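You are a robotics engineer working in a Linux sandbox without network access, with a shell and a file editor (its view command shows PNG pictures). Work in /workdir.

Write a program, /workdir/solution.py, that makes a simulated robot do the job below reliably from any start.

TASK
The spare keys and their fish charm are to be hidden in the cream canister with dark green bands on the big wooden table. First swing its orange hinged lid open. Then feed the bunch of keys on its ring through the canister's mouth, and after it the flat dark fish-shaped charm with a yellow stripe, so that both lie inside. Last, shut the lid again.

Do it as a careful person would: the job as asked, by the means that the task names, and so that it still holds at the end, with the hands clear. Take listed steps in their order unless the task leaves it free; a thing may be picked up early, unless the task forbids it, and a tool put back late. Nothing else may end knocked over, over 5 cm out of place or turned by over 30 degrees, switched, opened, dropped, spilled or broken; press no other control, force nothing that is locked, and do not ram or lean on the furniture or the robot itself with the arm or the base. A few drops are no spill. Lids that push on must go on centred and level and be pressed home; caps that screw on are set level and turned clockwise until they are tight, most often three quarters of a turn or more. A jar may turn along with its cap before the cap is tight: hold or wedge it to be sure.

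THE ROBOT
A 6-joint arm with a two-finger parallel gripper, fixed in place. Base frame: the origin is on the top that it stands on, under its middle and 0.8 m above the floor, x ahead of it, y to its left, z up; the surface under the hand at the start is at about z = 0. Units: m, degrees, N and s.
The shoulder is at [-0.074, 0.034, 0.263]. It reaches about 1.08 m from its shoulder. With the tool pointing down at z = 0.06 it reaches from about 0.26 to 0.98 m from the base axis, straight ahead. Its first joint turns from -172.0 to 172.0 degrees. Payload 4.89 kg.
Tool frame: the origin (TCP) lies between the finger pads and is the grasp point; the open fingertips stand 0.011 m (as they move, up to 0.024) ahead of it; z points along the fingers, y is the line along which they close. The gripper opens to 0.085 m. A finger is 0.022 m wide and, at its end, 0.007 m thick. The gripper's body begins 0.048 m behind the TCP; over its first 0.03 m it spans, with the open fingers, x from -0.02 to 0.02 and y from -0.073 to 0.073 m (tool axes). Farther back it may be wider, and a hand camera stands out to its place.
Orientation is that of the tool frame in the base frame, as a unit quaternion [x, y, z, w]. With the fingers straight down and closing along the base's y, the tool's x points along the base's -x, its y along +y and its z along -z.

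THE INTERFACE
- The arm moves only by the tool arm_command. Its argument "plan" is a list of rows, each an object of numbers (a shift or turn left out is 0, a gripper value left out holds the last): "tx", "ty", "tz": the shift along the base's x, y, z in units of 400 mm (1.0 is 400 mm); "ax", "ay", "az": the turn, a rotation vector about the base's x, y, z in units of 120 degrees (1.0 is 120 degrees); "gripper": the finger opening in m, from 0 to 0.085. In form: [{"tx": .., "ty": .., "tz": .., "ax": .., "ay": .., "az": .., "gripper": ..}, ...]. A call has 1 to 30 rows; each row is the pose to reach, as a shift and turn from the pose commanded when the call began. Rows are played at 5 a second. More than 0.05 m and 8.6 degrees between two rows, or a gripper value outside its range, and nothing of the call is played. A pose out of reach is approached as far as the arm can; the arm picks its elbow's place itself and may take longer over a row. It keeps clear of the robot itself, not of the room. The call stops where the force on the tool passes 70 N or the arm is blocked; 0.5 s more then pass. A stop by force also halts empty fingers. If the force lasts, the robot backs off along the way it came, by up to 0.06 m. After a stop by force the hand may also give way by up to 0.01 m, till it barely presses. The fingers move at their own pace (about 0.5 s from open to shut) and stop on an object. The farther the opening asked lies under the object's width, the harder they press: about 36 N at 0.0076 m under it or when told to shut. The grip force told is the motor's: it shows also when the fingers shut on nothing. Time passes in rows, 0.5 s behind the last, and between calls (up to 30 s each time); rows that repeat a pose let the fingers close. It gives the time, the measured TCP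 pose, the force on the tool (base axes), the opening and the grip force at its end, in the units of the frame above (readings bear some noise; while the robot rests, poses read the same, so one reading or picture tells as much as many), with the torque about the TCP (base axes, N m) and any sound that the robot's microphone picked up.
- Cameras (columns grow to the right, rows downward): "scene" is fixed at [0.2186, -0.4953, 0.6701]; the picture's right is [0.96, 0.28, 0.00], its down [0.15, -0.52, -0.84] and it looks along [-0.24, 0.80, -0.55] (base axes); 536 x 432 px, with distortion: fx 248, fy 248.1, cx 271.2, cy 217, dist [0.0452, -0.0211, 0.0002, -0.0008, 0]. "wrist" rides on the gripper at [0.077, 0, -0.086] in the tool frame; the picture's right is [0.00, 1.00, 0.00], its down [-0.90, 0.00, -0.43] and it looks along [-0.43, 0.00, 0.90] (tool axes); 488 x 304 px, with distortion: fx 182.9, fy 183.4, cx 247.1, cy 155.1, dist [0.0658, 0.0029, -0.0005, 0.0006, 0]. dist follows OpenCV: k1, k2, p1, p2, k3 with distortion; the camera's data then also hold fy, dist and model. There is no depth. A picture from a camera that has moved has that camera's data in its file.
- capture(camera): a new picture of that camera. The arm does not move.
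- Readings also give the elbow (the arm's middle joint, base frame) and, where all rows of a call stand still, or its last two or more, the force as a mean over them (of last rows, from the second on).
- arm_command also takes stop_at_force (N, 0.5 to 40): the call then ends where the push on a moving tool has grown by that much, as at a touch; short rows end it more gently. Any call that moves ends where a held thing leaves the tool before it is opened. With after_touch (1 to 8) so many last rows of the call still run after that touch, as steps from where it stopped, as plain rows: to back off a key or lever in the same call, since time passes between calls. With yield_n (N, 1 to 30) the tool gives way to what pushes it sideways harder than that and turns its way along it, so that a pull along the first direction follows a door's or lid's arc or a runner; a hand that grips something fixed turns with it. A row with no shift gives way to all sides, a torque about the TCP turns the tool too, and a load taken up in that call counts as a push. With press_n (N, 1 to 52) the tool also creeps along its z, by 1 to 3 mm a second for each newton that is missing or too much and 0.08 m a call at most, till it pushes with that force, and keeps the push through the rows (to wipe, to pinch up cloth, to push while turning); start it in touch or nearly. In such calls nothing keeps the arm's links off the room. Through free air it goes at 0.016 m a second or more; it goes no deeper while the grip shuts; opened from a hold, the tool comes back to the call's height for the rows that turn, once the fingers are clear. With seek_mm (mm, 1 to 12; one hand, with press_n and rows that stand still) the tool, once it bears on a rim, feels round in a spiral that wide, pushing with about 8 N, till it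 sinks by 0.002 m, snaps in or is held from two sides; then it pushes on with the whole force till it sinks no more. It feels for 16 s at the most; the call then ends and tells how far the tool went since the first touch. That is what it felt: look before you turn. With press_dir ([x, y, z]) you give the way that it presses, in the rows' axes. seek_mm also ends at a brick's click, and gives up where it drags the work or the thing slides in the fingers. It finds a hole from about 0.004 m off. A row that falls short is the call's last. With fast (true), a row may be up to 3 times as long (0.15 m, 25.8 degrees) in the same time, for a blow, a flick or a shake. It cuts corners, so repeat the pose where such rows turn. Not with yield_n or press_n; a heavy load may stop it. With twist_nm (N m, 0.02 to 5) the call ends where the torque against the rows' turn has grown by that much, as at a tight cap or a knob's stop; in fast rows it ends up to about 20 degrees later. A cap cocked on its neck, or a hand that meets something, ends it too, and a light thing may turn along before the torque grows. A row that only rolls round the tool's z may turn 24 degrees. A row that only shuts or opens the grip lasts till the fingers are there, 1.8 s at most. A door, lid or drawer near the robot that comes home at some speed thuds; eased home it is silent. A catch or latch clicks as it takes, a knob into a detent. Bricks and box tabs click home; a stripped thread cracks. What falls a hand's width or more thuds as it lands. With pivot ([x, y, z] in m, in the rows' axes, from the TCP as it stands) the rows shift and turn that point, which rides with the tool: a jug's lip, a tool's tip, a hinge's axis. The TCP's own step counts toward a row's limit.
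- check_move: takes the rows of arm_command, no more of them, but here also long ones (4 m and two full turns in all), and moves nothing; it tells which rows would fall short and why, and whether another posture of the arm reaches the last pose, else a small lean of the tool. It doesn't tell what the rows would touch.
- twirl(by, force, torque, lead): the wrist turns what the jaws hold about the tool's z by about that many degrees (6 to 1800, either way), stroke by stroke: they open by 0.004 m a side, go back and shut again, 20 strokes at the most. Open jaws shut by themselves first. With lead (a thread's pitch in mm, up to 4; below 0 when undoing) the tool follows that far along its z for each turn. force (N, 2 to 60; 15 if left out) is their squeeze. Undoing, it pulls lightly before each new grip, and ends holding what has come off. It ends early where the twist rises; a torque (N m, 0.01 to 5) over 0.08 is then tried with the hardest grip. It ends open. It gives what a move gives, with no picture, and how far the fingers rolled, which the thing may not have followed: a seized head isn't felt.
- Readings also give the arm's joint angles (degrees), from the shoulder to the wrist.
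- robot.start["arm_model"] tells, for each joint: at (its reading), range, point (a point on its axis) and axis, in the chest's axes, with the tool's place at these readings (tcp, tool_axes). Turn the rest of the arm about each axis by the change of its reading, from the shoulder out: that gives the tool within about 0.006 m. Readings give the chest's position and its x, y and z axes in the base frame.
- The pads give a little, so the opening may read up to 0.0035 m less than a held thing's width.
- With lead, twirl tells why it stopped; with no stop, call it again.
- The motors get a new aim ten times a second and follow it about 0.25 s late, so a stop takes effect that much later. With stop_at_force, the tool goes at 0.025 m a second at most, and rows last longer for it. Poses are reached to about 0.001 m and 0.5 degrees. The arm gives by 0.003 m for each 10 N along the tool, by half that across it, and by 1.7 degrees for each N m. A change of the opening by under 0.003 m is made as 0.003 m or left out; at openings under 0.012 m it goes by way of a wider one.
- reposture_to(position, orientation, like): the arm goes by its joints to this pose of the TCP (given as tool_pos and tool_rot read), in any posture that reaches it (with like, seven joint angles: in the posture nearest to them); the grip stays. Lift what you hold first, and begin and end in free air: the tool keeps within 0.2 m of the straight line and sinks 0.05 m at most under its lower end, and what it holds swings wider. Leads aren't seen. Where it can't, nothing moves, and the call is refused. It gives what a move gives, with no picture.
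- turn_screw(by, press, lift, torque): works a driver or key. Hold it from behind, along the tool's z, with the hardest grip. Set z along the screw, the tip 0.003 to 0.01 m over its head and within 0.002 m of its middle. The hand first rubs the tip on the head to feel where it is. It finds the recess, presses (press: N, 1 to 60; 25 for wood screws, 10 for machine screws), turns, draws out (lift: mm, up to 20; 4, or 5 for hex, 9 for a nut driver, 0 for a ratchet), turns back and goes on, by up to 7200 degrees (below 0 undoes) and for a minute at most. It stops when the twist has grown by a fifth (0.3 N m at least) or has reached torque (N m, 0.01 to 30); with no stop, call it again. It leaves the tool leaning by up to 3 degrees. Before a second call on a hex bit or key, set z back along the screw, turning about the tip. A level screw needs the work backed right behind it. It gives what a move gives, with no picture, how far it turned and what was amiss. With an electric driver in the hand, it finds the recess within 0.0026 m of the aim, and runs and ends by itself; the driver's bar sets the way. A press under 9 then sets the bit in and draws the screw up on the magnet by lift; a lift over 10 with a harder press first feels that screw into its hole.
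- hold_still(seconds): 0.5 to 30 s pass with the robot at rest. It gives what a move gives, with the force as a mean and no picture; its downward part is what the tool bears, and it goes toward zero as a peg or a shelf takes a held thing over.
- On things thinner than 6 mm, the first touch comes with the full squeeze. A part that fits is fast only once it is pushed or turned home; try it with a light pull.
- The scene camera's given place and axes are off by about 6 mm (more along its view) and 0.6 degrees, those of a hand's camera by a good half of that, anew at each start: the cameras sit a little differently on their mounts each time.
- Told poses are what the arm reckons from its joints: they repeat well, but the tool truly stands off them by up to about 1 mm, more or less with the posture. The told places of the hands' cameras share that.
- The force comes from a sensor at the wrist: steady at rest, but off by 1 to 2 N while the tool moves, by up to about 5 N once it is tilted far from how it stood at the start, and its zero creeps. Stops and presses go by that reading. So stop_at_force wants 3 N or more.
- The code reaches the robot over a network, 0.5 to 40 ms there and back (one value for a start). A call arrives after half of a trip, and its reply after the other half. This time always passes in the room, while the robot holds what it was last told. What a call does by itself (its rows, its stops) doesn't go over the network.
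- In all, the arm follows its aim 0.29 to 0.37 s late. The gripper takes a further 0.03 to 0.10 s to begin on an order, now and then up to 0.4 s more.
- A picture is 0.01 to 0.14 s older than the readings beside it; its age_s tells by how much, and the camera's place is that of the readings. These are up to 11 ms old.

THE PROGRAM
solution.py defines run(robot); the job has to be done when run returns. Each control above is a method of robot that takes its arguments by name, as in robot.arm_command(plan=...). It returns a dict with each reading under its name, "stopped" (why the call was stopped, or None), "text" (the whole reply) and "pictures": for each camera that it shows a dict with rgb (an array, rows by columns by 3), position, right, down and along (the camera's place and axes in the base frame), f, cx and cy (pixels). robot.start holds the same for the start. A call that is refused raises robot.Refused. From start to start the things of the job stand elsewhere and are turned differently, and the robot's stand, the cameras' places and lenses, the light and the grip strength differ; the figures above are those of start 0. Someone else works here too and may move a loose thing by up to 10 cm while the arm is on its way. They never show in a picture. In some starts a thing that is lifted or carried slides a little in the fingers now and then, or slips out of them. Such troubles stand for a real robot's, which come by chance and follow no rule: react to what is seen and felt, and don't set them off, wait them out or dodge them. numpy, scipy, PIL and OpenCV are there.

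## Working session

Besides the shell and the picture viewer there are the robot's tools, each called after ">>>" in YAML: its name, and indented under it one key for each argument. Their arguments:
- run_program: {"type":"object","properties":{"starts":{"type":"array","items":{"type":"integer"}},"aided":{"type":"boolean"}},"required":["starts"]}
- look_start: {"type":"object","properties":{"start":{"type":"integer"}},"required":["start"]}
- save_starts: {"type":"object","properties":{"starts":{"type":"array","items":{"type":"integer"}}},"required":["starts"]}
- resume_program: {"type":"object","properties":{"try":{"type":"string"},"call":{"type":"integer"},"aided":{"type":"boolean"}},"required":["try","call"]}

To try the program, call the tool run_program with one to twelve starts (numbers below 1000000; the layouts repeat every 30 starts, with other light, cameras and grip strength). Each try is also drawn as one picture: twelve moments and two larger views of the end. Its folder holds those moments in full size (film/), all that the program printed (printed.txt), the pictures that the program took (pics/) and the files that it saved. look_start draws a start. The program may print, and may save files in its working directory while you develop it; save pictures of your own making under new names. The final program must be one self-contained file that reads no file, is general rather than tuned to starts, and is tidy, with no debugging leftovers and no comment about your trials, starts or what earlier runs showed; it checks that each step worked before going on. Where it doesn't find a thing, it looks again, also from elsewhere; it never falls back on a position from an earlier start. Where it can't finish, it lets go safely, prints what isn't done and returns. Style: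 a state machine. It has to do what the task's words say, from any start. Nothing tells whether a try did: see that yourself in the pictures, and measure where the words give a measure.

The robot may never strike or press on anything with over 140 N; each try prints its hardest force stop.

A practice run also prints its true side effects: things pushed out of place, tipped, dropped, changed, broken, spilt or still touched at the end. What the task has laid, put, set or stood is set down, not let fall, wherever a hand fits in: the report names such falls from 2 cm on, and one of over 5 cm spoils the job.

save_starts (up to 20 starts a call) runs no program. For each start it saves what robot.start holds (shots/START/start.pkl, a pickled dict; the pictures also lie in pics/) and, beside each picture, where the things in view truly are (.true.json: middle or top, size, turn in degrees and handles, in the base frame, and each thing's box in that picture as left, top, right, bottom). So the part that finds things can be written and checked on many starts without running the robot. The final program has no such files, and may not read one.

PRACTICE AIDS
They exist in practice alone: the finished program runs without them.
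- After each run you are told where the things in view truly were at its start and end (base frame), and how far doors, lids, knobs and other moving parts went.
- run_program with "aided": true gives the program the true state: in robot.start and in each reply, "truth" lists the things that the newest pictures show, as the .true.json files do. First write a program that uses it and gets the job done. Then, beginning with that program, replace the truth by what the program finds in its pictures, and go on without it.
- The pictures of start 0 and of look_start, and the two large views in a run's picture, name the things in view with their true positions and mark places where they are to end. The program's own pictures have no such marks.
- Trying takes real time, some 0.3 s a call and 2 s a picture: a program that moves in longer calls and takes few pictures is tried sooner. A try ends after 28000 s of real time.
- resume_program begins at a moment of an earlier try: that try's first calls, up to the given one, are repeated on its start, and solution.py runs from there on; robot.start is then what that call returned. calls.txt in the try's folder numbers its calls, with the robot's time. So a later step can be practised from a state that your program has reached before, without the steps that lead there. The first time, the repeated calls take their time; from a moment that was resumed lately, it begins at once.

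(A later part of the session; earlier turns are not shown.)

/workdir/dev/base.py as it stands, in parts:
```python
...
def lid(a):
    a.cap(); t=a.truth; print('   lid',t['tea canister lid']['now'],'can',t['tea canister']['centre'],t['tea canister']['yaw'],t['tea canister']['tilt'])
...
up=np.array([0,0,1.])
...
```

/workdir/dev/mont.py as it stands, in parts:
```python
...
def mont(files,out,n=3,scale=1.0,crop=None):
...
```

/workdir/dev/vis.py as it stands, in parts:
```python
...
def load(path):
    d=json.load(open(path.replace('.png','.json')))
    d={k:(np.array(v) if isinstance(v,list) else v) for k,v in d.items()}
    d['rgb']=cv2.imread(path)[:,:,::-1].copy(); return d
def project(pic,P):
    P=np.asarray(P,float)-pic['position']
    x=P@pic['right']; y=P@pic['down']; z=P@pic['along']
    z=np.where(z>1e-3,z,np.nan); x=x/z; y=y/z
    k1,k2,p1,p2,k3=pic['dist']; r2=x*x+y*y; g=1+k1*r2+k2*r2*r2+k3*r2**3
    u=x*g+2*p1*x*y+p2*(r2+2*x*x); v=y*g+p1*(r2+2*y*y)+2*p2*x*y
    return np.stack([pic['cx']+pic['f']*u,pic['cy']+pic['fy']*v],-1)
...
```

View /workdir/pics/a.png

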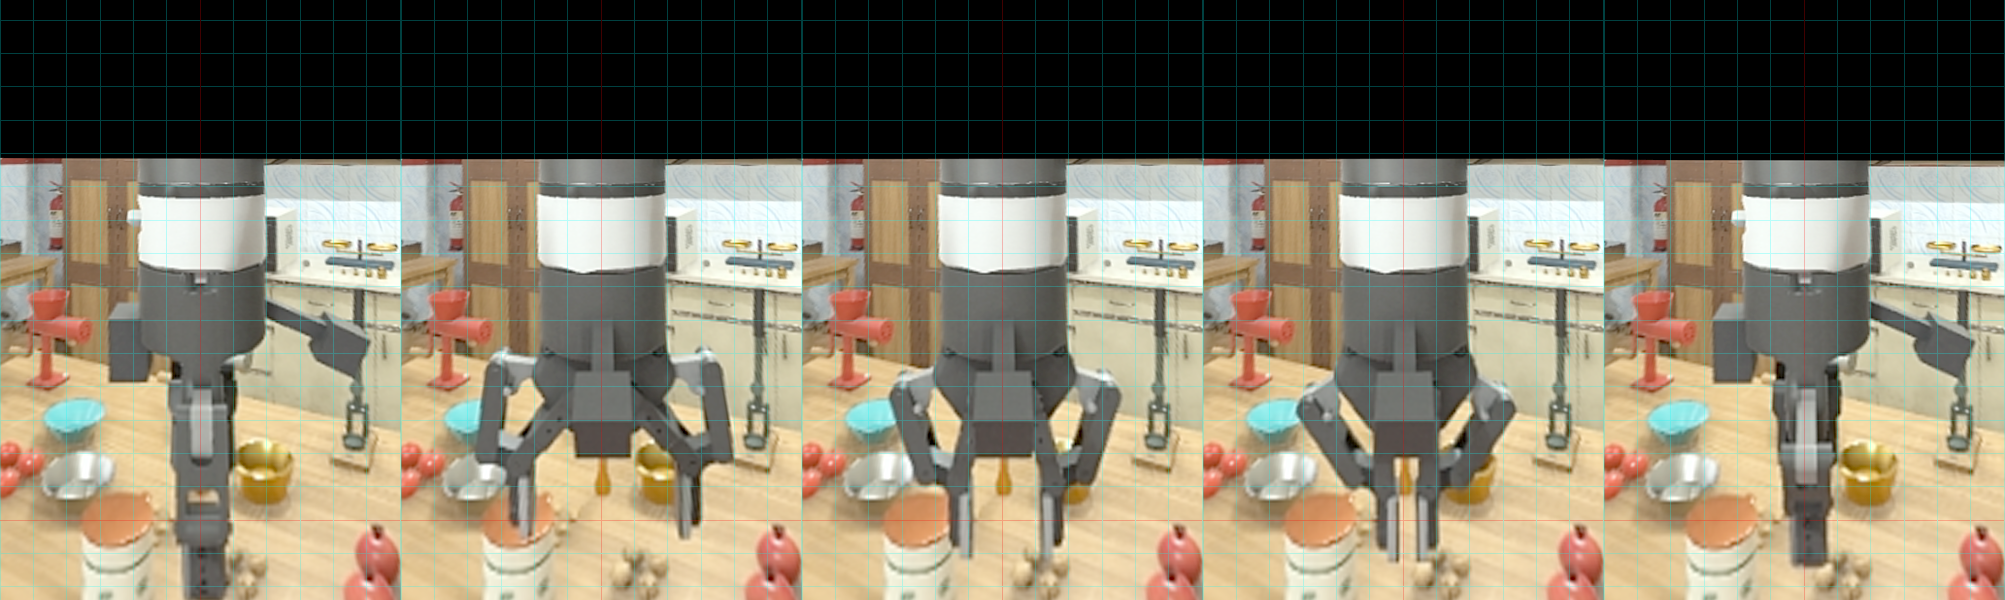

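View /workdir/pics/b.png

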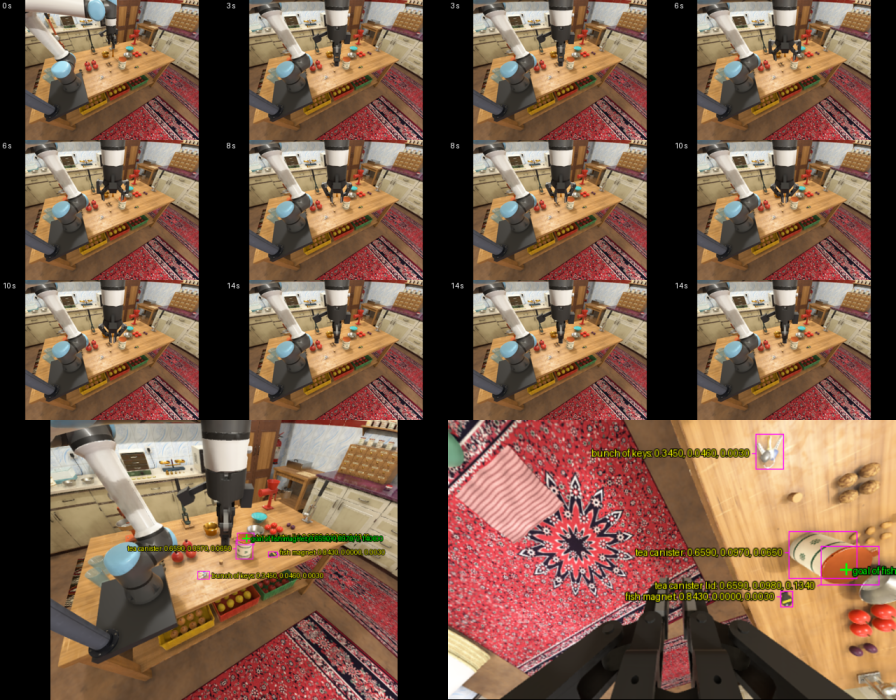

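```bash
mkdir -p /workdir/src; cd /workdir/src; cat > 00_head.py <<'E'
"""Hide the keys and their fish charm in the tea canister.

A state machine (class Job) finds the canister, swings its lid open, feeds the keys and then the
fish through the mouth and shuts the lid. Things are found by laying models of their shapes over
the pictures; every motion is checked against a model of the arm and the canister before it is made.
Lengths are in metres and angles in radians, in the robot's base frame, unless said otherwise.
"""
import itertools
from dataclasses import dataclass, replace
from functools import lru_cache

import cv2
import numpy as np
from scipy.spatial.transform import Rotation

DEG = np.pi / 180
UP = np.array([0.0, 0.0, 1.0])


class Setback(Exception):
    """A step did not work; the state machine decides how to go on."""


# ------------------------------------------------------------------------------------ geometry

def unit(v):
    return v / np.linalg.norm(v, axis=-1, keepdims=True)


def heading(angle):
    """Level unit vectors at these angles from the x axis."""
    return np.stack([np.cos(angle), np.sin(angle), np.zeros_like(angle)], -1)


def turn(axis, angle):
    return Rotation.from_rotvec(unit(np.asarray(axis, float)) * angle).as_matrix()


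def wrap(angle):
    return (angle + np.pi) % (2 * np.pi) - np.pi


def frame(position, rotation=np.eye(3)):
    pose = np.eye(4)
    pose[:3, :3], pose[:3, 3] = rotation, position
    return pose


def shifted(pose, shift):
    return frame(pose[:3, 3] + shift, pose[:3, :3])


def apply(poses, points):
    """Points (n, 3) given in one frame or a stack of frames, in the frames' parent."""
    return points @ np.swapaxes(poses[..., :3, :3], -1, -2) + poses[..., None, :3, 3]


def pointing_down(yaw, tilt=0.0, lean=0.0):
    """Tool axes with x along `yaw`, then tilted about the tool's y and leant about its x."""
    level = np.column_stack([heading(yaw), heading(yaw - np.pi / 2), -UP])
    return level @ turn([0, 1, 0], tilt) @ turn([1, 0, 0], lean)


def line(start, end, step, spin=8 * DEG):
    """Poses on the straight way from `start` (left out) to `end`."""
    shift = end[:3, 3] - start[:3, 3]
    twist = Rotation.from_matrix(end[:3, :3] @ start[:3, :3].T).as_rotvec()
    count = int(max(1, np.ceil(np.linalg.norm(shift) / step), np.ceil(np.linalg.norm(twist) / spin)))
    return np.array([frame(start[:3, 3] + part * shift,
                           Rotation.from_rotvec(part * twist).as_matrix() @ start[:3, :3])
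                     for part in np.arange(1, count + 1) / count])


def circle(radius, z=0.0, count=48):
    return radius * heading(np.arange(count) * 2 * np.pi / count) + z * UP


def box_distance(*spans):
    """Signed distance to a box, given (coordinate, low, high) for each of its axes."""
    out = [np.maximum(low - value, value - high) for value, low, high in spans]
    return np.sqrt(sum(np.maximum(o, 0) ** 2 for o in out)) + np.minimum(np.maximum.reduce(out), 0)


E
cat > 10_models.py <<'E'
# -------------------------------------------------------------------------------- the canister

BODY_RADIUS, MOUTH_RADIUS, RIM_HEIGHT, FLOOR_HEIGHT = 0.050, 0.047, 0.130, 0.004
HINGE_BACK, HINGE_HEIGHT = 0.054, 0.131
LID_RADIUS, LID_THICKNESS = 0.0515, 0.006
LID_TOP = HINGE_HEIGHT + LID_THICKNESS
TAB_END, TAB_WIDTH = 0.118, 0.020           # the tab's end is measured from the hinge
WIDE_OPEN, OPEN_ENOUGH = 105 * DEG, 97 * DEG


@dataclass(frozen=True)
class Canister:
    x: float
    y: float
    yaw: float = 0.0        # from the middle towards the shut lid's tab
    angle: float = 0.0      # how far the lid is open

    @property
    def foot(self):
        return np.array([self.x, self.y, 0.0])

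    def lid_frame(self, angle=None):
        """At the hinge, with x along the lid to its tab and z out of the lid's top."""
        angle = self.angle if angle is None else angle
        return frame(self.foot - HINGE_BACK * heading(self.yaw) + HINGE_HEIGHT * UP,
                     turn(UP, self.yaw) @ turn([0, -1, 0], angle))

    def body_distance(self, points):
        radius = np.hypot(points[..., 0] - self.x, points[..., 1] - self.y)
        return box_distance((radius, MOUTH_RADIUS, BODY_RADIUS), (points[..., 2], -1, RIM_HEIGHT))

    def lid_distance(self, points, angle=None):
        angle = self.angle if angle is None else angle
        shut = self.lid_frame(0.0)
        ahead, across, high = np.moveaxis((points - shut[:3, 3]) @ shut[:3, :3], -1, 0)
        along = ahead * np.cos(angle) + high * np.sin(angle)
        above = (high * np.cos(angle) - ahead * np.sin(angle), 0, LID_THICKNESS)
        disc = box_distance((np.hypot(along - HINGE_BACK, across), -1, LID_RADIUS), above)
        tab = box_distance((along, HINGE_BACK, TAB_END), (across, -TAB_WIDTH / 2, TAB_WIDTH / 2), above)
        return np.minimum(disc, tab)

    def distance(self, points):
        return np.minimum(self.body_distance(points), self.lid_distance(points))


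# ------------------------------------------------------------------------------------ the hand

WIDE, FINGER_HALF_WIDTH, FINGER_END = 0.085, 0.011, 0.007
CAMERA_AT = np.array([0.077, 0.0, -0.086])


def tip_length(opening):
    """How far the fingertips stand ahead of the TCP."""
    return np.interp(opening, [0, 0.02, 0.035, 0.045, 0.055, 0.07, WIDE],
                     [0.0243, 0.0241, 0.0231, 0.022, 0.0203, 0.0163, 0.011])


def tip_corners(opening):
    outer = opening / 2 + FINGER_END
    return np.array([(x, y, tip_length(opening))
                     for x in (-FINGER_HALF_WIDTH, FINGER_HALF_WIDTH) for y in (-outer, outer)])


def section(z, x0, x1, y0, y1):
    return np.array([(x0, y0, z), (x1, y0, z), (x1, y1, z), (x0, y1, z)])


def finger_sections(opening):
    """Cross-sections of each finger and its links in the tool frame, from the tip backwards."""
    tip, gap = tip_length(opening), opening / 2
    knuckle = min(0.066 + gap / 5, 0.074)
    finger = np.array([section(tip, -0.011, 0.011, gap, gap + FINGER_END),
                       section(tip - 0.010, -0.011, 0.011, gap, gap + 0.012),
                       section(tip - 0.038, -0.012, 0.012, gap, gap + 0.016),
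                       section(tip - 0.043, -0.014, 0.014, gap - 0.002, min(gap + 0.034, knuckle)),
                       section(tip - 0.060, -0.020, 0.020, gap - 0.008, min(gap + 0.046, knuckle)),
                       section(-0.062, -0.020, 0.020, 0.0, knuckle),
                       section(-0.100, -0.020, 0.020, 0.0, knuckle - 0.006)])
    return [finger, finger * [1, -1, 1]]


def skin(sections, spacing=0.008):
    """Points on the surface that joins these cross-sections."""
    points = []
    for near, far in zip(sections[:-1], sections[1:]):
        for part in np.linspace(0, 1, 2 + int(np.abs(far - near).max() / spacing)):
            ring = near + part * (far - near)
            for a, b in zip(ring, np.roll(ring, -1, 0)):
                points.append(np.linspace(a, b, 1 + int(np.linalg.norm(b - a) / spacing), endpoint=False))
    return np.concatenate(points)


@lru_cache(maxsize=None)
def hand_points(opening):
    """Points on the fingers, the gripper's body, the box on its back and the camera."""
    parts = [skin(finger) for finger in finger_sections(opening)]
    parts += [circle(0.039, z, 20) for z in np.arange(-0.080, -0.19, -0.012)]
    parts.append(skin([section(z, -0.057, -0.038, -0.020, 0.020) for z in (-0.082, -0.130)], 0.012))
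    parts.append(skin([section(z, 0.040, 0.102, -0.017, 0.017) for z in (-0.080, -0.128)], 0.012))
    return np.concatenate(parts)


E
cat > 20_kin.py <<'E'
# -------------------------------------------------------------------------- the arm's postures

SWING, REACH, HEIGHT, PITCH, LEAN, ROLL = range(6)


class Linkage:
    """Kinematics of the arm, elbow up.

    A posture is (first joint, reach and height of the wrist in the arm's plane, outward pitch and
    sideways lean of the tool, last joint). Straight lines between postures stay within reach.
    """

    def __init__(self, start):
        model = start["arm_model"]
        chest = np.array(start["chest position"])
        hub, shoulder, _, elbow, wrist, knee, _ = np.array(model["point"]) + chest
        side, tool_z = np.array(model["axis"][1]), np.array(model["tool_axes"][2])
        to_tcp = np.array(model["tcp"]) + chest - knee

        def in_plane(v):
            return np.linalg.norm(v - (v @ side) * side)

        self.hub = hub
        self.upper_arm, self.forearm = in_plane(elbow - shoulder), in_plane(wrist - elbow)
        self.upper_side, self.fore_side, self.tool_side = [(p - hub) @ side for p in (shoulder, elbow, knee)]
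        self.tool_length = to_tcp @ tool_z
        self.wrist_length = np.linalg.norm(to_tcp - self.tool_length * tool_z)
        self.swing_limit, self.roll_limit = [(model["range"][j][1] - 4) * DEG for j in (0, 6)]

    def _axes(self, postures):
        out, side = heading(postures[..., SWING]), heading(postures[..., SWING] + np.pi / 2)
        pitch, lean = postures[..., PITCH, None], postures[..., LEAN, None]
        link = out * np.cos(pitch) + UP * np.sin(pitch)
        tool_z = (out * np.sin(pitch) - UP * np.cos(pitch)) * np.cos(lean) + side * np.sin(lean)
        wrist = self.hub + postures[..., REACH, None] * out + postures[..., HEIGHT, None] * UP
        return out, side, link, tool_z, wrist

    def poses(self, postures):
        _, side, link, tool_z, wrist = self._axes(postures)
        roll = postures[..., ROLL, None]
        tool_x = -link * np.cos(roll) - np.cross(tool_z, link) * np.sin(roll)
        tcp = wrist + self.tool_side * side + self.wrist_length * link + self.tool_length * tool_z
        poses = np.zeros(postures.shape[:-1] + (4, 4))
        poses[..., :3, :] = np.stack([tool_x, np.cross(tool_z, tool_x), tool_z, tcp], -1)
        poses[..., 3, 3] = 1
        return poses

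    def postures(self, poses):
        tool_x, tool_z = poses[..., :3, 0], poses[..., :3, 2]
        neck = poses[..., :3, 3] - self.tool_length * tool_z - self.hub
        radius = np.maximum(np.hypot(neck[..., 0], neck[..., 1]), self.tool_side)
        swing = np.arctan2(neck[..., 1], neck[..., 0]) - np.arcsin(self.tool_side / radius)
        out, side = heading(swing), heading(swing + np.pi / 2)
        link = unit(np.cross(tool_z, side))
        wrist = neck - self.wrist_length * link
        return np.stack([swing, (wrist * out).sum(-1), wrist[..., 2],
                         np.arctan2(link[..., 2], (link * out).sum(-1)),
                         np.arcsin(np.clip((tool_z * side).sum(-1), -1, 1)),
                         np.arctan2((np.cross(tool_x, link) * tool_z).sum(-1), -(tool_x * link).sum(-1))], -1)

    def allows(self, postures, spare=0.006):
        span = np.hypot(postures[..., REACH], postures[..., HEIGHT])
        return ((span < self.upper_arm + self.forearm - spare) & (postures[..., REACH] > 0.135 + spare)
                & (np.abs(postures[..., SWING]) < self.swing_limit)
                & (np.abs(postures[..., ROLL]) < self.roll_limit - 6 * spare)
                & (np.abs(postures[..., LEAN]) < 65 * DEG)
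                & (postures[..., PITCH] > -60 * DEG) & (postures[..., PITCH] < 80 * DEG))

    def balls(self, postures):
        """Middles (..., n, 3) and radii (n) of balls that cover the arm from its elbow to the flange."""
        out, side, link, tool_z, wrist = self._axes(postures)
        span = np.hypot(postures[..., REACH], postures[..., HEIGHT])
        bend = (self.upper_arm ** 2 + span ** 2 - self.forearm ** 2) / (2 * self.upper_arm * span)
        rise = (np.arctan2(postures[..., HEIGHT], postures[..., REACH]) + np.arccos(np.clip(bend, -1, 1)))[..., None]
        elbow = self.hub + self.upper_arm * (out * np.cos(rise) + UP * np.sin(rise))
        knee = wrist + self.tool_side * side
        neck = knee + self.wrist_length * link
        rods = [(elbow + self.fore_side * side, elbow + self.upper_side * side, 4, 0.065),
                (elbow + self.fore_side * side, wrist + self.fore_side * side, 12, 0.045),
                (wrist - 0.015 * side, knee, 6, 0.044),
                (knee - 0.02 * link, neck, 5, 0.044),
                (neck - 0.02 * tool_z, neck + 0.06 * tool_z, 4, 0.042)]
        middles = np.concatenate([np.linspace(a, b, count, axis=-2) for a, b, count, _ in rods], -2)
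        return middles, np.concatenate([np.full(count, radius) for _, _, count, radius in rods])


E
cd ..; cat src/00_head.py src/10_models.py src/20_kin.py > /tmp/t.py; python3 - <<'E'
import sys,pickle,json; sys.path.insert(0,'/tmp')
from t import *
for s in (0,1,11,26):
    d=pickle.load(open(f'/workdir/shots/{s}/start.pkl','rb')); L=Linkage(d)
    P=frame(d['tool_pos'],Rotation.from_quat(d['tool_rot']).as_matrix()); q=L.postures(P)
    print(d['joint angles'],np.round(q/[DEG,1,1,DEG,DEG,DEG],3),np.abs(L.poses(q)-P).max(), L.balls(q)[0][0].round(3), d['elbow'])
print(vars(L), len(hand_points(0.02)))
import glob
out=pickle.load(open(glob.glob('/workdir/runs/011*/hand.pkl')[0],'rb'))
ims=[]
sys.path.insert(0,'/workdir/dev'); from vis import project; from mont import mont
for pic,rep in out:
    P=frame(rep['tool_pos'],Rotation.from_quat(rep['tool_rot']).as_matrix()); q=L.postures(P); print(rep['joint angles'],np.round(q/[DEG,1,1,DEG,DEG,DEG],1))
    im=cv2.resize((255*(pic['rgb'][:,:,::-1]/255.)**0.6).astype(np.uint8),None,fx=2,fy=2)
    H=hand_points(round(rep['opening'],3))
    if im.shape[0]<700: H=H[H[:,2]>-0.065]
    for u,v in np.nan_to_num(project(pic,apply(P,H))).clip(-9,2000): cv2.circle(im,(int(2*u+1),int(2*v+1)),1,(0,255,0),-1)
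    ims.append(im)
mont([ims[0][:420,300:800],ims[3][:420,300:800],ims[5][:420,300:800]],'/tmp/a.png',3)
mont([ims[2][300:,150:830],ims[6][300:,150:830]],'/tmp/b.png',2)
mont(['/tmp/a.png','/tmp/b.png'],'/workdir/pics/a.png',1)
E
```

```text
[75.8, 3.2, 0.0, 87.0, 90.2, 90.0, 75.8] [75.785  0.415  0.423  0.     0.    75.785] 1.1102230246251565e-16 [0.059 0.024 0.688] [0.059, 0.0251, 0.6871]
[-77.5, 2.9, 0.0, 87.1, 89.9, 90.0, -77.6] [-77.455   0.413   0.425   0.      0.    -77.57 ] 1.1102230246251565e-16 [ 0.071 -0.019  0.687] [0.071, -0.0192, 0.688]
[-4.0, -19.3, 0.0, 108.6, 89.3, 90.0, -4.0] [-3.869  0.252  0.406  0.     0.    -3.984] 1.1102230246251565e-16 [-0.079  0.016  0.664] [-0.0791, 0.0171, 0.6641]
[124.5, 13.2, 0.0, 81.2, 94.4, 90.0, 124.4] [124.468   0.488   0.384   0.      0.    124.468] 5.551115123125783e-17 [-0.001  0.076  0.677] [-0.0011, 0.076, 0.677]
{'hub': array([0.0603, 0.    , 0.263 ]), 'upper_arm': np.float64(0.4250409041128148), 'forearm': np.float64(0.39204685695502345), 'upper_side': np.float64(0.13802846), 'fore_side': np.float64(0.006995839999999997), 'tool_side': np.float64(0.13400008), 'tool_length': np.float64(0.24195522), 'wrist_length': np.float64(0.09999811585931576), 'swing_limit': 2.897246558310587, 'roll_limit': 2.9845130209103035} 1484
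[-58.6, -19.7, 0.0, 105.6, 85.9, 90.2, -32.3] [-58.7   0.2   0.4   0.   -0.2 -32.3]
[-58.7, -19.8, 0.0, 105.7, 86.0, 90.1, -122.3] [-5.880e+01  2.000e-01  4.000e-01  1.000e-01  0.000e+00 -1.224e+02]
[-58.7, -19.8, 0.0, 105.7, 86.0, 90.1, -122.3] [-5.880e+01  2.000e-01  4.000e-01  1.000e-01  0.000e+00 -1.224e+02]
[-58.7, -19.8, 0.0, 105.7, 86.0, 90.1, -122.3] [-5.880e+01  2.000e-01  4.000e-01  1.000e-01  0.000e+00 -1.224e+02]
[-58.7, -19.8, 0.0, 105.7, 86.0, 90.1, -122.3] [-5.880e+01  2.000e-01  4.000e-01  1.000e-01  0.000e+00 -1.224e+02]
[-58.7, -19.8, 0.0, 105.7, 86.1, 90.1, -122.3] [-5.880e+01  2.000e-01  4.000e-01  1.000e-01  0.000e+00 -1.224e+02]
[-58.7, -19.8, 0.0, 105.7, 86.1, 90.1, -122.3] [-5.880e+01  2.000e-01  4.000e-01  1.000e-01  0.000e+00 -1.224e+02]
[-58.6, -19.7, 0.0, 105.5, 85.8, 90.2, -32.5] [-58.7   0.2   0.4   0.   -0.2 -32.5]
```

View /workdir/pics/a.png

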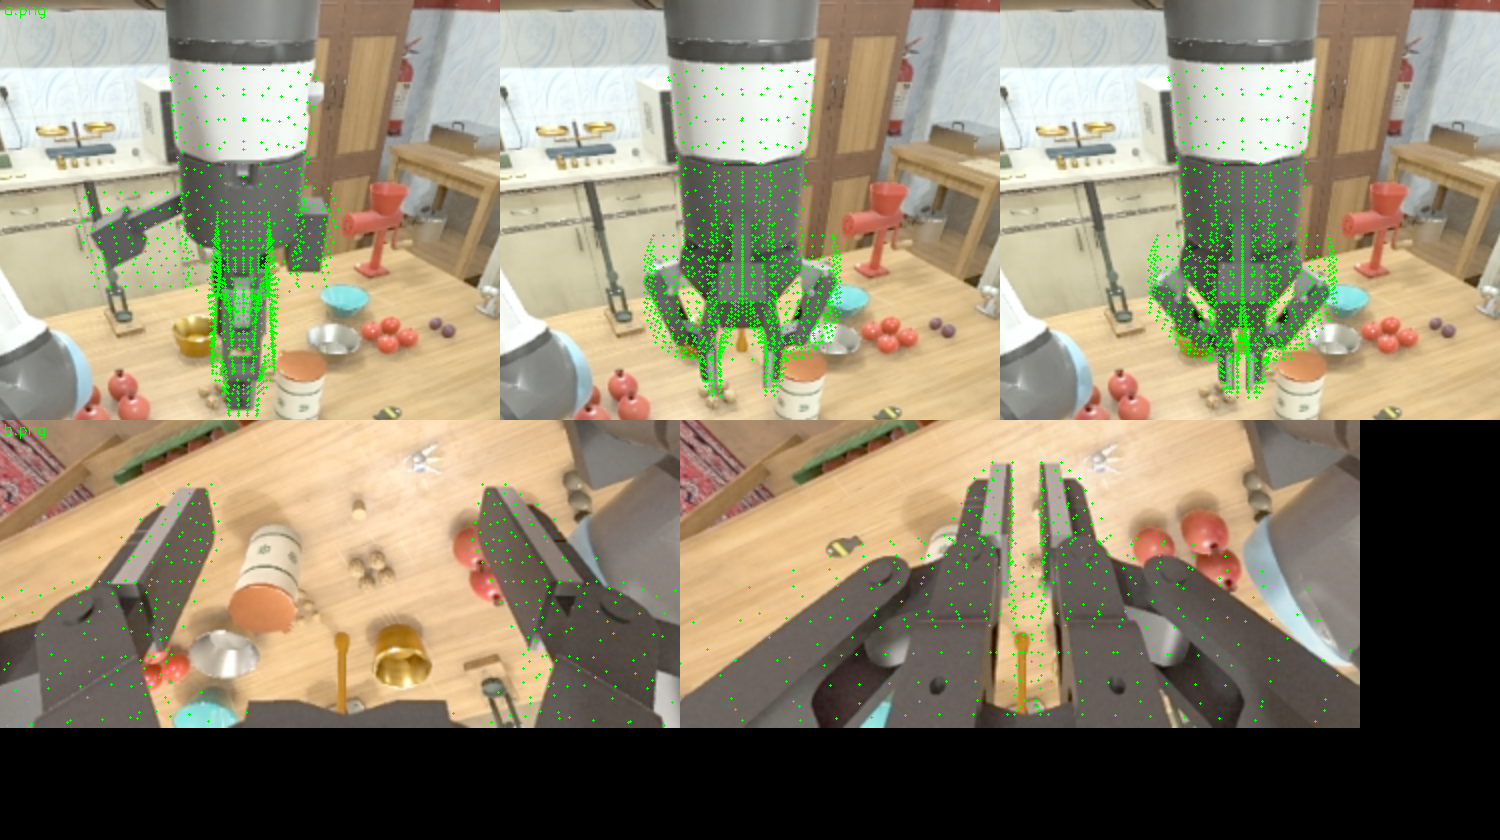

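```bash
cd /workdir/src; cat > 15_things.py <<'E'
# ------------------------------------------------------------------------ the keys and the fish

@dataclass(frozen=True)
class Grip:
    """A place to pinch a thing, in its own frame; `yaw` is the direction of the tool's x."""
    x: float
    y: float
    yaw: float
    width: float
    opening: float
    cost: float


@dataclass(frozen=True, eq=False)
class Shape:
    """A flat thing: its parts as (look, corners in mm) from the bottom up, and where to pinch it."""
    name: str
    height: float
    parts: tuple
    grips: tuple

    @property
    def outline(self):
        corners = np.concatenate([part for _, part in self.parts]).astype(np.float32)
        hull = cv2.convexHull(corners)[:, 0] / 1000
        return np.column_stack([hull, np.zeros(len(hull))])


def mirrored(parts):
    return tuple((look, [(x, -y) for x, y in corners]) for look, corners in parts)


def both_ways(x, y, yaw, width, opening, cost, blind_cost=0.0):
    return (Grip(x, y, yaw * DEG, width, opening, cost),
            Grip(x, y, (yaw + 180) * DEG, width, opening, cost + blind_cost))


KEY_PARTS = (
    ("steel", [(3, -18), (8, -11), (30, -25), (30, -30), (26, -32)]),
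    ("blue", [(-17, -14), (-13, -7), (7, -12), (-2, -24)]),
    ("brass", [(7, -4), (7, 4), (34, 4), (36.5, 0), (34, -4)]),
    ("steel", [(-12, -11), (-12, 0), (7, 5), (7, -11)]),
    ("wire", [(-34, -2), (-30, 7), (-21, 11), (-12, 7), (-8, -2), (-12, -11), (-21, -15), (-30, -11)]),
    ("steel", [(-2, 19), (4, 10), (25, 25), (26, 30), (21, 32)]),
    ("dark", [(-21, 10), (-10, -5), (0, -3), (7, 5), (-2, 20), (-7, 22)]))
KEYS = Shape("keys", 0.007, KEY_PARTS,
             both_ways(0.030, 0.0, 180, 0.0088, 0.017, 0.0, 1.5)
             + both_ways(0.019, 0.0265, 215, 0.0088, 0.018, 0.6, 1.5)
             + both_ways(-0.030, -0.002, 0, 0.0256, 0.035, 1.5, 1.5))

FISH_BODY = [(-34, 4), (-28, 13), (-16, 18), (-3, 19.5), (9, 17), (18, 9.5), (35, 11),
             (35, -11), (18, -9.5), (9, -17), (-3, -19.5), (-16, -18), (-28, -13), (-34, -4)]
FISH = Shape("fish", 0.006, (("dark", FISH_BODY), ("yellow", [(-13, -16), (-13, 16), (-1.5, 16), (-1.5, -16)])),
             both_ways(-0.005, 0.0, 0, 0.039, 0.052, 0.0)
             + both_ways(0.029, 0.0, 180, 0.021, 0.034, 0.7, 0.7)
             + both_ways(-0.005, 0.0, 20, 0.040, 0.055, 1.0) + both_ways(-0.005, 0.0, -20, 0.040, 0.055, 1.0))


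@dataclass(frozen=True)
class Lying:
    """A thing as it lies on the table."""
    shape: Shape
    x: float
    y: float
    yaw: float
    score: float = 0.0

    @property
    def pose(self):
        return frame([self.x, self.y, self.shape.height / 2], turn(UP, self.yaw))


E
cat > 30_plan.py <<'E'
# ------------------------------------------------------------------------------------ planning

CLUTTER_HEIGHT = 0.15       # the hand travels above whatever else stands near the job
MARGIN = 0.010              # room kept between the robot and the canister
HOVER = 0.05                # how far above a grasp the hand stops to look
PUSH_RADIUS = 0.088         # where the fingertips push the lid, from its hinge


@dataclass(frozen=True, eq=False)
class Grasp:
    grip: Grip
    pose: np.ndarray
    cost: float


class Planner:
    """Chooses tool poses that the arm reaches without meeting the canister or the fixed camera."""

    def __init__(self, start):
        self.linkage = Linkage(start)
        self.scene_camera = np.array(start["pictures"]["scene"]["position"])

    def room(self, postures, can, opening, held=None, lid_angles=None, free_tips=0.0):
        """Least distance to an obstacle in each posture; the front `free_tips` may touch the lid."""
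        poses = self.linkage.poses(postures)
        middles, radii = self.linkage.balls(postures)
        room = (np.linalg.norm(middles - self.scene_camera, axis=-1) - radii - 0.05).min(-1)
        if can is None:
            return room
        local = hand_points(round(opening, 3))
        local = local if held is None else np.concatenate([local, held])
        points = apply(poses, local)
        angles = None if lid_angles is None else lid_angles[:, None]
        behind_tips = local[:, 2] <= tip_length(opening) - free_tips if free_tips else slice(None)
        return np.minimum.reduce([
            room, can.body_distance(points).min(-1), can.lid_distance(points[:, behind_tips], angles).min(-1),
            (np.minimum(can.body_distance(middles), can.lid_distance(middles, angles)) - radii).min(-1)])

    def room_along(self, poses, can, opening, **options):
        """Least room on the way through these poses; negative if the arm cannot follow it."""
        postures = self.linkage.postures(poses)
        if not self.linkage.allows(postures).all() or np.abs(np.diff(postures[:, ROLL])).max(initial=0) > np.pi:
            return -1.0
        return self.room(postures, can, opening, **options).min()

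    def lowest(self, postures, held=None):
        local = hand_points(WIDE)[::5]
        local = np.concatenate([local, tip_corners(0.0)] + ([] if held is None else [held]))
        return apply(self.linkage.poses(postures), local)[..., 2].min(-1)

    def raised(self, posture, floor, held):
        """The posture straight above this one with the hand over `floor`, pitched out if need be."""
        pose = self.linkage.poses(posture)
        for pitch in np.arange(0, 50, 4) * DEG:
            axes = turn(heading(posture[SWING] - np.pi / 2), pitch) @ pose[:3, :3]
            lifted = self.linkage.postures(frame(pose[:3, 3], axes))
            lifted[ROLL] = posture[ROLL]
            lifted[HEIGHT] += max(0.0, floor - self.lowest(lifted, held))
            if self.linkage.allows(lifted, spare=0.002):
                return lifted
        return None

    def between(self, stops, step):
        """Postures along the straight legs through these stops, close enough for one row each."""
        path = [stops[0]]
        for a, b in zip(stops[:-1], stops[1:]):
            tcp = self.linkage.poses(np.linspace(a, b, 25))[:, :3, 3]
            length = 24 * np.linalg.norm(np.diff(tcp, axis=0), axis=1).max()
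            change = np.abs(b - a)
            spin = np.hypot(abs(b[SWING] - a[SWING]), change[PITCH]) + change[LEAN] + change[ROLL]
            count = int(np.ceil(max(length / step, spin / (8 * DEG) * step_share(step))))
            path.extend(np.linspace(a, b, count + 1)[1:])
        return np.array(path)

    def route(self, start, goal, can, opening, held=None, step=0.04):
        """Poses from `start` to `goal`: up over the clutter and the canister, across and down."""
        first, last = self.linkage.postures(start), self.linkage.postures(goal)
        if not self.linkage.allows(last, spare=0.002):
            return None
        ends = self.room(np.array([first, last]), can, opening, held).min()

        def ways():
            if np.linalg.norm(goal[:2, 3] - start[:2, 3]) < 0.04 and np.abs(last - first)[PITCH:].max() < 30 * DEG:
                yield [first, last]
            for floor in np.arange(CLUTTER_HEIGHT, 0.32, 0.03):
                yield [first, self.raised(first, floor, held), self.raised(last, floor, held), last]
            dice = np.random.default_rng(0)
            for _ in range(150):
                floor = dice.uniform(0.2, 0.3)
                leave, arrive = [end + dice.normal(size=6) * [0.06, 0.03, 0, 0.15, 0.15, 0] * dice.integers(2)
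                                 for end in (first, last)]
                yield [first, leave + 0.02 * np.eye(6)[HEIGHT], self.raised(leave, floor, held),
                       self.raised(arrive, floor, held), arrive + 0.02 * np.eye(6)[HEIGHT], last]

        for need in (min(2 * MARGIN, ends - 0.002), min(MARGIN / 2, ends - 0.002)):
            for stops in itertools.islice(ways(), None if need <= MARGIN / 2 else 8):
                if any(stop is None for stop in stops):
                    continue
                samples = self.between(stops, 0.012)
                if (self.linkage.allows(samples, spare=0.0).all()
                        and self.lowest(samples, held).min() > self.lowest(samples[[0, -1]], held).min() - 0.01
                        and all(self.room(samples[k::4], can, opening, held).min(initial=1) > need for k in range(4))):
                    return self.linkage.poses(self.between(stops, step))
        return None

    def grasps(self, thing, can):
        """Ways to pinch a lying thing with the fingertips on the table, best first."""
        found = []
        pad = np.array(list(itertools.product(np.linspace(-1, 1, 12) * FINGER_HALF_WIDTH, [0],
                                              np.linspace(-0.012, 0, 7))))
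        for grip, tilt in itertools.product(thing.shape.grips, np.arange(-40, 56, 5)):
            axes = pointing_down(thing.yaw + grip.yaw, tilt * DEG)
            touching = (pad + [0, 0, tip_length(grip.width)]) @ axes.T
            bottom = touching[:, 2].min()
            touching = touching[touching[:, 2] < bottom + 0.005]
            tcp = apply(thing.pose, np.array([[grip.x, grip.y, 0]]))[0] - touching.mean(0)
            pose = frame([tcp[0], tcp[1], -bottom], axes)
            room = self.room_along(line(shifted(pose, HOVER * UP), shifted(pose, -0.002 * UP), 0.018), can, grip.opening)
            if room > MARGIN / 2:
                posture = self.linkage.postures(pose)
                tight = max(0.0, 1 - room / (2.5 * MARGIN))
                stretched = not self.linkage.allows(posture, spare=0.02)
                found.append(Grasp(grip, pose, grip.cost + (tilt / 25) ** 2 + 5 * tight ** 2 + 0.5 * stretched
                                   + 0.05 * abs(posture[ROLL])))
        return sorted(found, key=lambda grasp: grasp.cost)


def step_share(step):
    return 1.0 if step >= 0.02 else 2.0


E
cd ..; cat > dev/layouts.py <<'E'
import pickle, json, numpy as np
def layout(s):
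    d=pickle.load(open(f'/workdir/shots/{s}/start.pkl','rb')); T={}
    for c in ('scene','wrist'):
        for t in json.load(open(f'/workdir/shots/{s}/pics/000_{c}.true.json'))['things']: T[t['name']]=t
    if 'fish magnet' not in T: T['fish magnet']={'centre':[0.05,0.993,0.003],'yaw':-90}
    l=T['tea canister lid']; ax=np.array(l['axis']); u=np.array([-ax[1],ax[0]])
    if 'tea canister' in T: c=T['tea canister']['centre']; yaw=np.radians(T['tea canister']['yaw']-90)
    else: c=l['centre']; yaw=np.arctan2(u[1],u[0])
    k=T['bunch of keys']; f=T['fish magnet']
    return d,(c[0],c[1],yaw),(*k['centre'][:2],np.radians(k['yaw'])),(*f['centre'][:2],np.radians(f['yaw']))
E
cat src/00_head.py src/10_models.py src/15_things.py src/20_kin.py src/30_plan.py > /tmp/t.py; time python3 - <<'E'
import sys; sys.path[:0]=['/tmp','/workdir/dev']
from t import *; from layouts import layout
for s in range(30):
    d,c,k,f=layout(s); P=Planner(d); out=f'{s:2d}'
    for shape,xyw in ((KEYS,k),(FISH,f)):
        for ang in (105,0):
            can=Canister(*c,ang*DEG); g=P.grasps(Lying(shape,*xyw),can)
            if g:
                b=g[0]; room=P.room_along(line(shifted(b.pose,HOVER*UP),b.pose,0.018),can,b.grip.opening)
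                out+=f' | g{shape.grips.index(b.grip)} c{b.cost:.1f} t{np.degrees(np.arccos(-b.pose[2,2])):2.0f} r{room*1000:3.0f}'
            else: out+=' | ----------------'
        out+=' |'
    print(out)
E
```

```text
 0 | g0 c0.2 t10 r 25 | g0 c0.0 t 0 r 35 | | g0 c0.0 t 0 r118 | g0 c0.0 t 0 r116 |
 1 | g0 c0.1 t 0 r 77 | g0 c0.1 t 0 r 76 | | g0 c0.0 t 0 r 28 | g0 c0.0 t 0 r 42 |
 2 | g0 c0.4 t15 r 24 | g0 c0.4 t15 r 22 | | ---------------- | g5 c1.1 t 0 r 37 |
 3 | g0 c0.0 t 0 r213 | g0 c0.0 t 0 r212 | | ---------------- | g5 c1.1 t 0 r 27 |
 4 | g0 c0.1 t 0 r107 | g0 c0.1 t 0 r106 | | ---------------- | g6 c1.0 t 0 r 34 |
 5 | g0 c0.1 t 0 r 82 | g0 c0.1 t 0 r 74 | | ---------------- | g0 c0.4 t15 r 34 |
 6 | g0 c0.1 t 0 r 56 | g0 c0.1 t 0 r 43 | | g0 c0.0 t 0 r 57 | g0 c0.0 t 0 r 56 |
 7 | g2 c0.7 t 0 r 63 | g2 c0.7 t 0 r 79 | | g0 c0.0 t 0 r 99 | g0 c0.0 t 0 r131 |
 8 | g0 c0.3 t10 r178 | g0 c0.3 t10 r163 | | g0 c0.9 t15 r 18 | g0 c0.4 t15 r 57 |
 9 | g0 c0.0 t 0 r 98 | g0 c0.0 t 0 r 92 | | g0 c0.0 t 0 r 61 | g0 c0.0 t 0 r 62 |
10 | g0 c0.1 t 0 r145 | g0 c0.1 t 0 r154 | | g3 c3.1 t30 r 19 | g2 c2.7 t25 r 18 |
11 | g2 c0.7 t 0 r 41 | g2 c0.7 t 0 r 41 | | g0 c0.0 t 0 r 81 | g0 c0.0 t 0 r 79 |
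12 | g0 c0.7 t20 r 26 | g0 c0.1 t 0 r 24 | | g0 c0.2 t10 r 29 | g0 c0.0 t 0 r 40 |
13 | g2 c0.7 t 0 r 32 | g2 c0.7 t 0 r 32 | | g0 c0.0 t 0 r 27 | g0 c0.0 t 0 r 30 |
14 | g0 c0.1 t 0 r139 | g0 c0.1 t 0 r138 | | g0 c0.0 t 0 r 56 | g0 c0.0 t 0 r109 |
15 | g0 c0.1 t 0 r152 | g0 c0.1 t 0 r172 | | g0 c0.0 t 5 r 29 | g0 c0.0 t 5 r 27 |
16 | g0 c0.0 t 0 r 58 | g0 c0.0 t 0 r 56 | | ---------------- | ---------------- |
17 | g0 c0.1 t 0 r 71 | g0 c0.1 t 0 r 96 | | g0 c0.6 t 0 r 18 | g0 c0.3 t 0 r 19 |
18 | g0 c0.1 t 0 r 58 | g0 c0.1 t 0 r 89 | | g6 c1.0 t 0 r 33 | g6 c1.0 t 0 r 37 |
19 | g0 c0.0 t 0 r 87 | g0 c0.0 t 0 r 78 | | g0 c0.0 t 0 r 47 | g0 c0.0 t 0 r118 |
20 | g2 c0.9 t10 r171 | g2 c0.9 t10 r170 | | g0 c0.0 t 5 r 27 | g0 c0.0 t 0 r 67 |
21 | g0 c0.1 t 0 r145 | g0 c0.1 t 0 r149 | | g0 c0.2 t10 r 28 | g0 c0.4 t10 r 19 |
22 | g2 c0.7 t 0 r118 | g2 c0.7 t 0 r117 | | g0 c0.0 t 0 r 37 | g0 c0.0 t 0 r 66 |
23 | g0 c0.1 t 0 r149 | g0 c0.1 t 0 r148 | | g0 c0.0 t 0 r 45 | g0 c0.0 t 0 r 44 |
24 | g0 c0.1 t 0 r181 | g0 c0.1 t 0 r170 | | g7 c4.6 t 5 r  7 | g4 c1.0 t 0 r 30 |
25 | g0 c0.1 t 0 r105 | g0 c0.1 t 0 r129 | | g0 c0.0 t 0 r 89 | g0 c0.0 t 0 r 81 |
26 | g0 c0.1 t 0 r121 | g0 c0.1 t 0 r149 | | g5 c1.1 t 0 r 33 | g5 c1.2 t 0 r 23 |
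27 | g0 c0.1 t 5 r 23 | g0 c0.1 t 5 r 22 | | ---------------- | ---------------- |
28 | g0 c0.0 t 0 r100 | g0 c0.0 t 0 r 99 | | g0 c1.5 t30 r 24 | g5 c1.5 t15 r 26 |
29 | g0 c0.0 t 0 r100 | g0 c0.0 t 0 r 92 | | g0 c0.0 t 0 r 42 | g0 c0.0 t 0 r151 |
real	0m15.693s
user	0m15.736s
sys	0m0.084s
```

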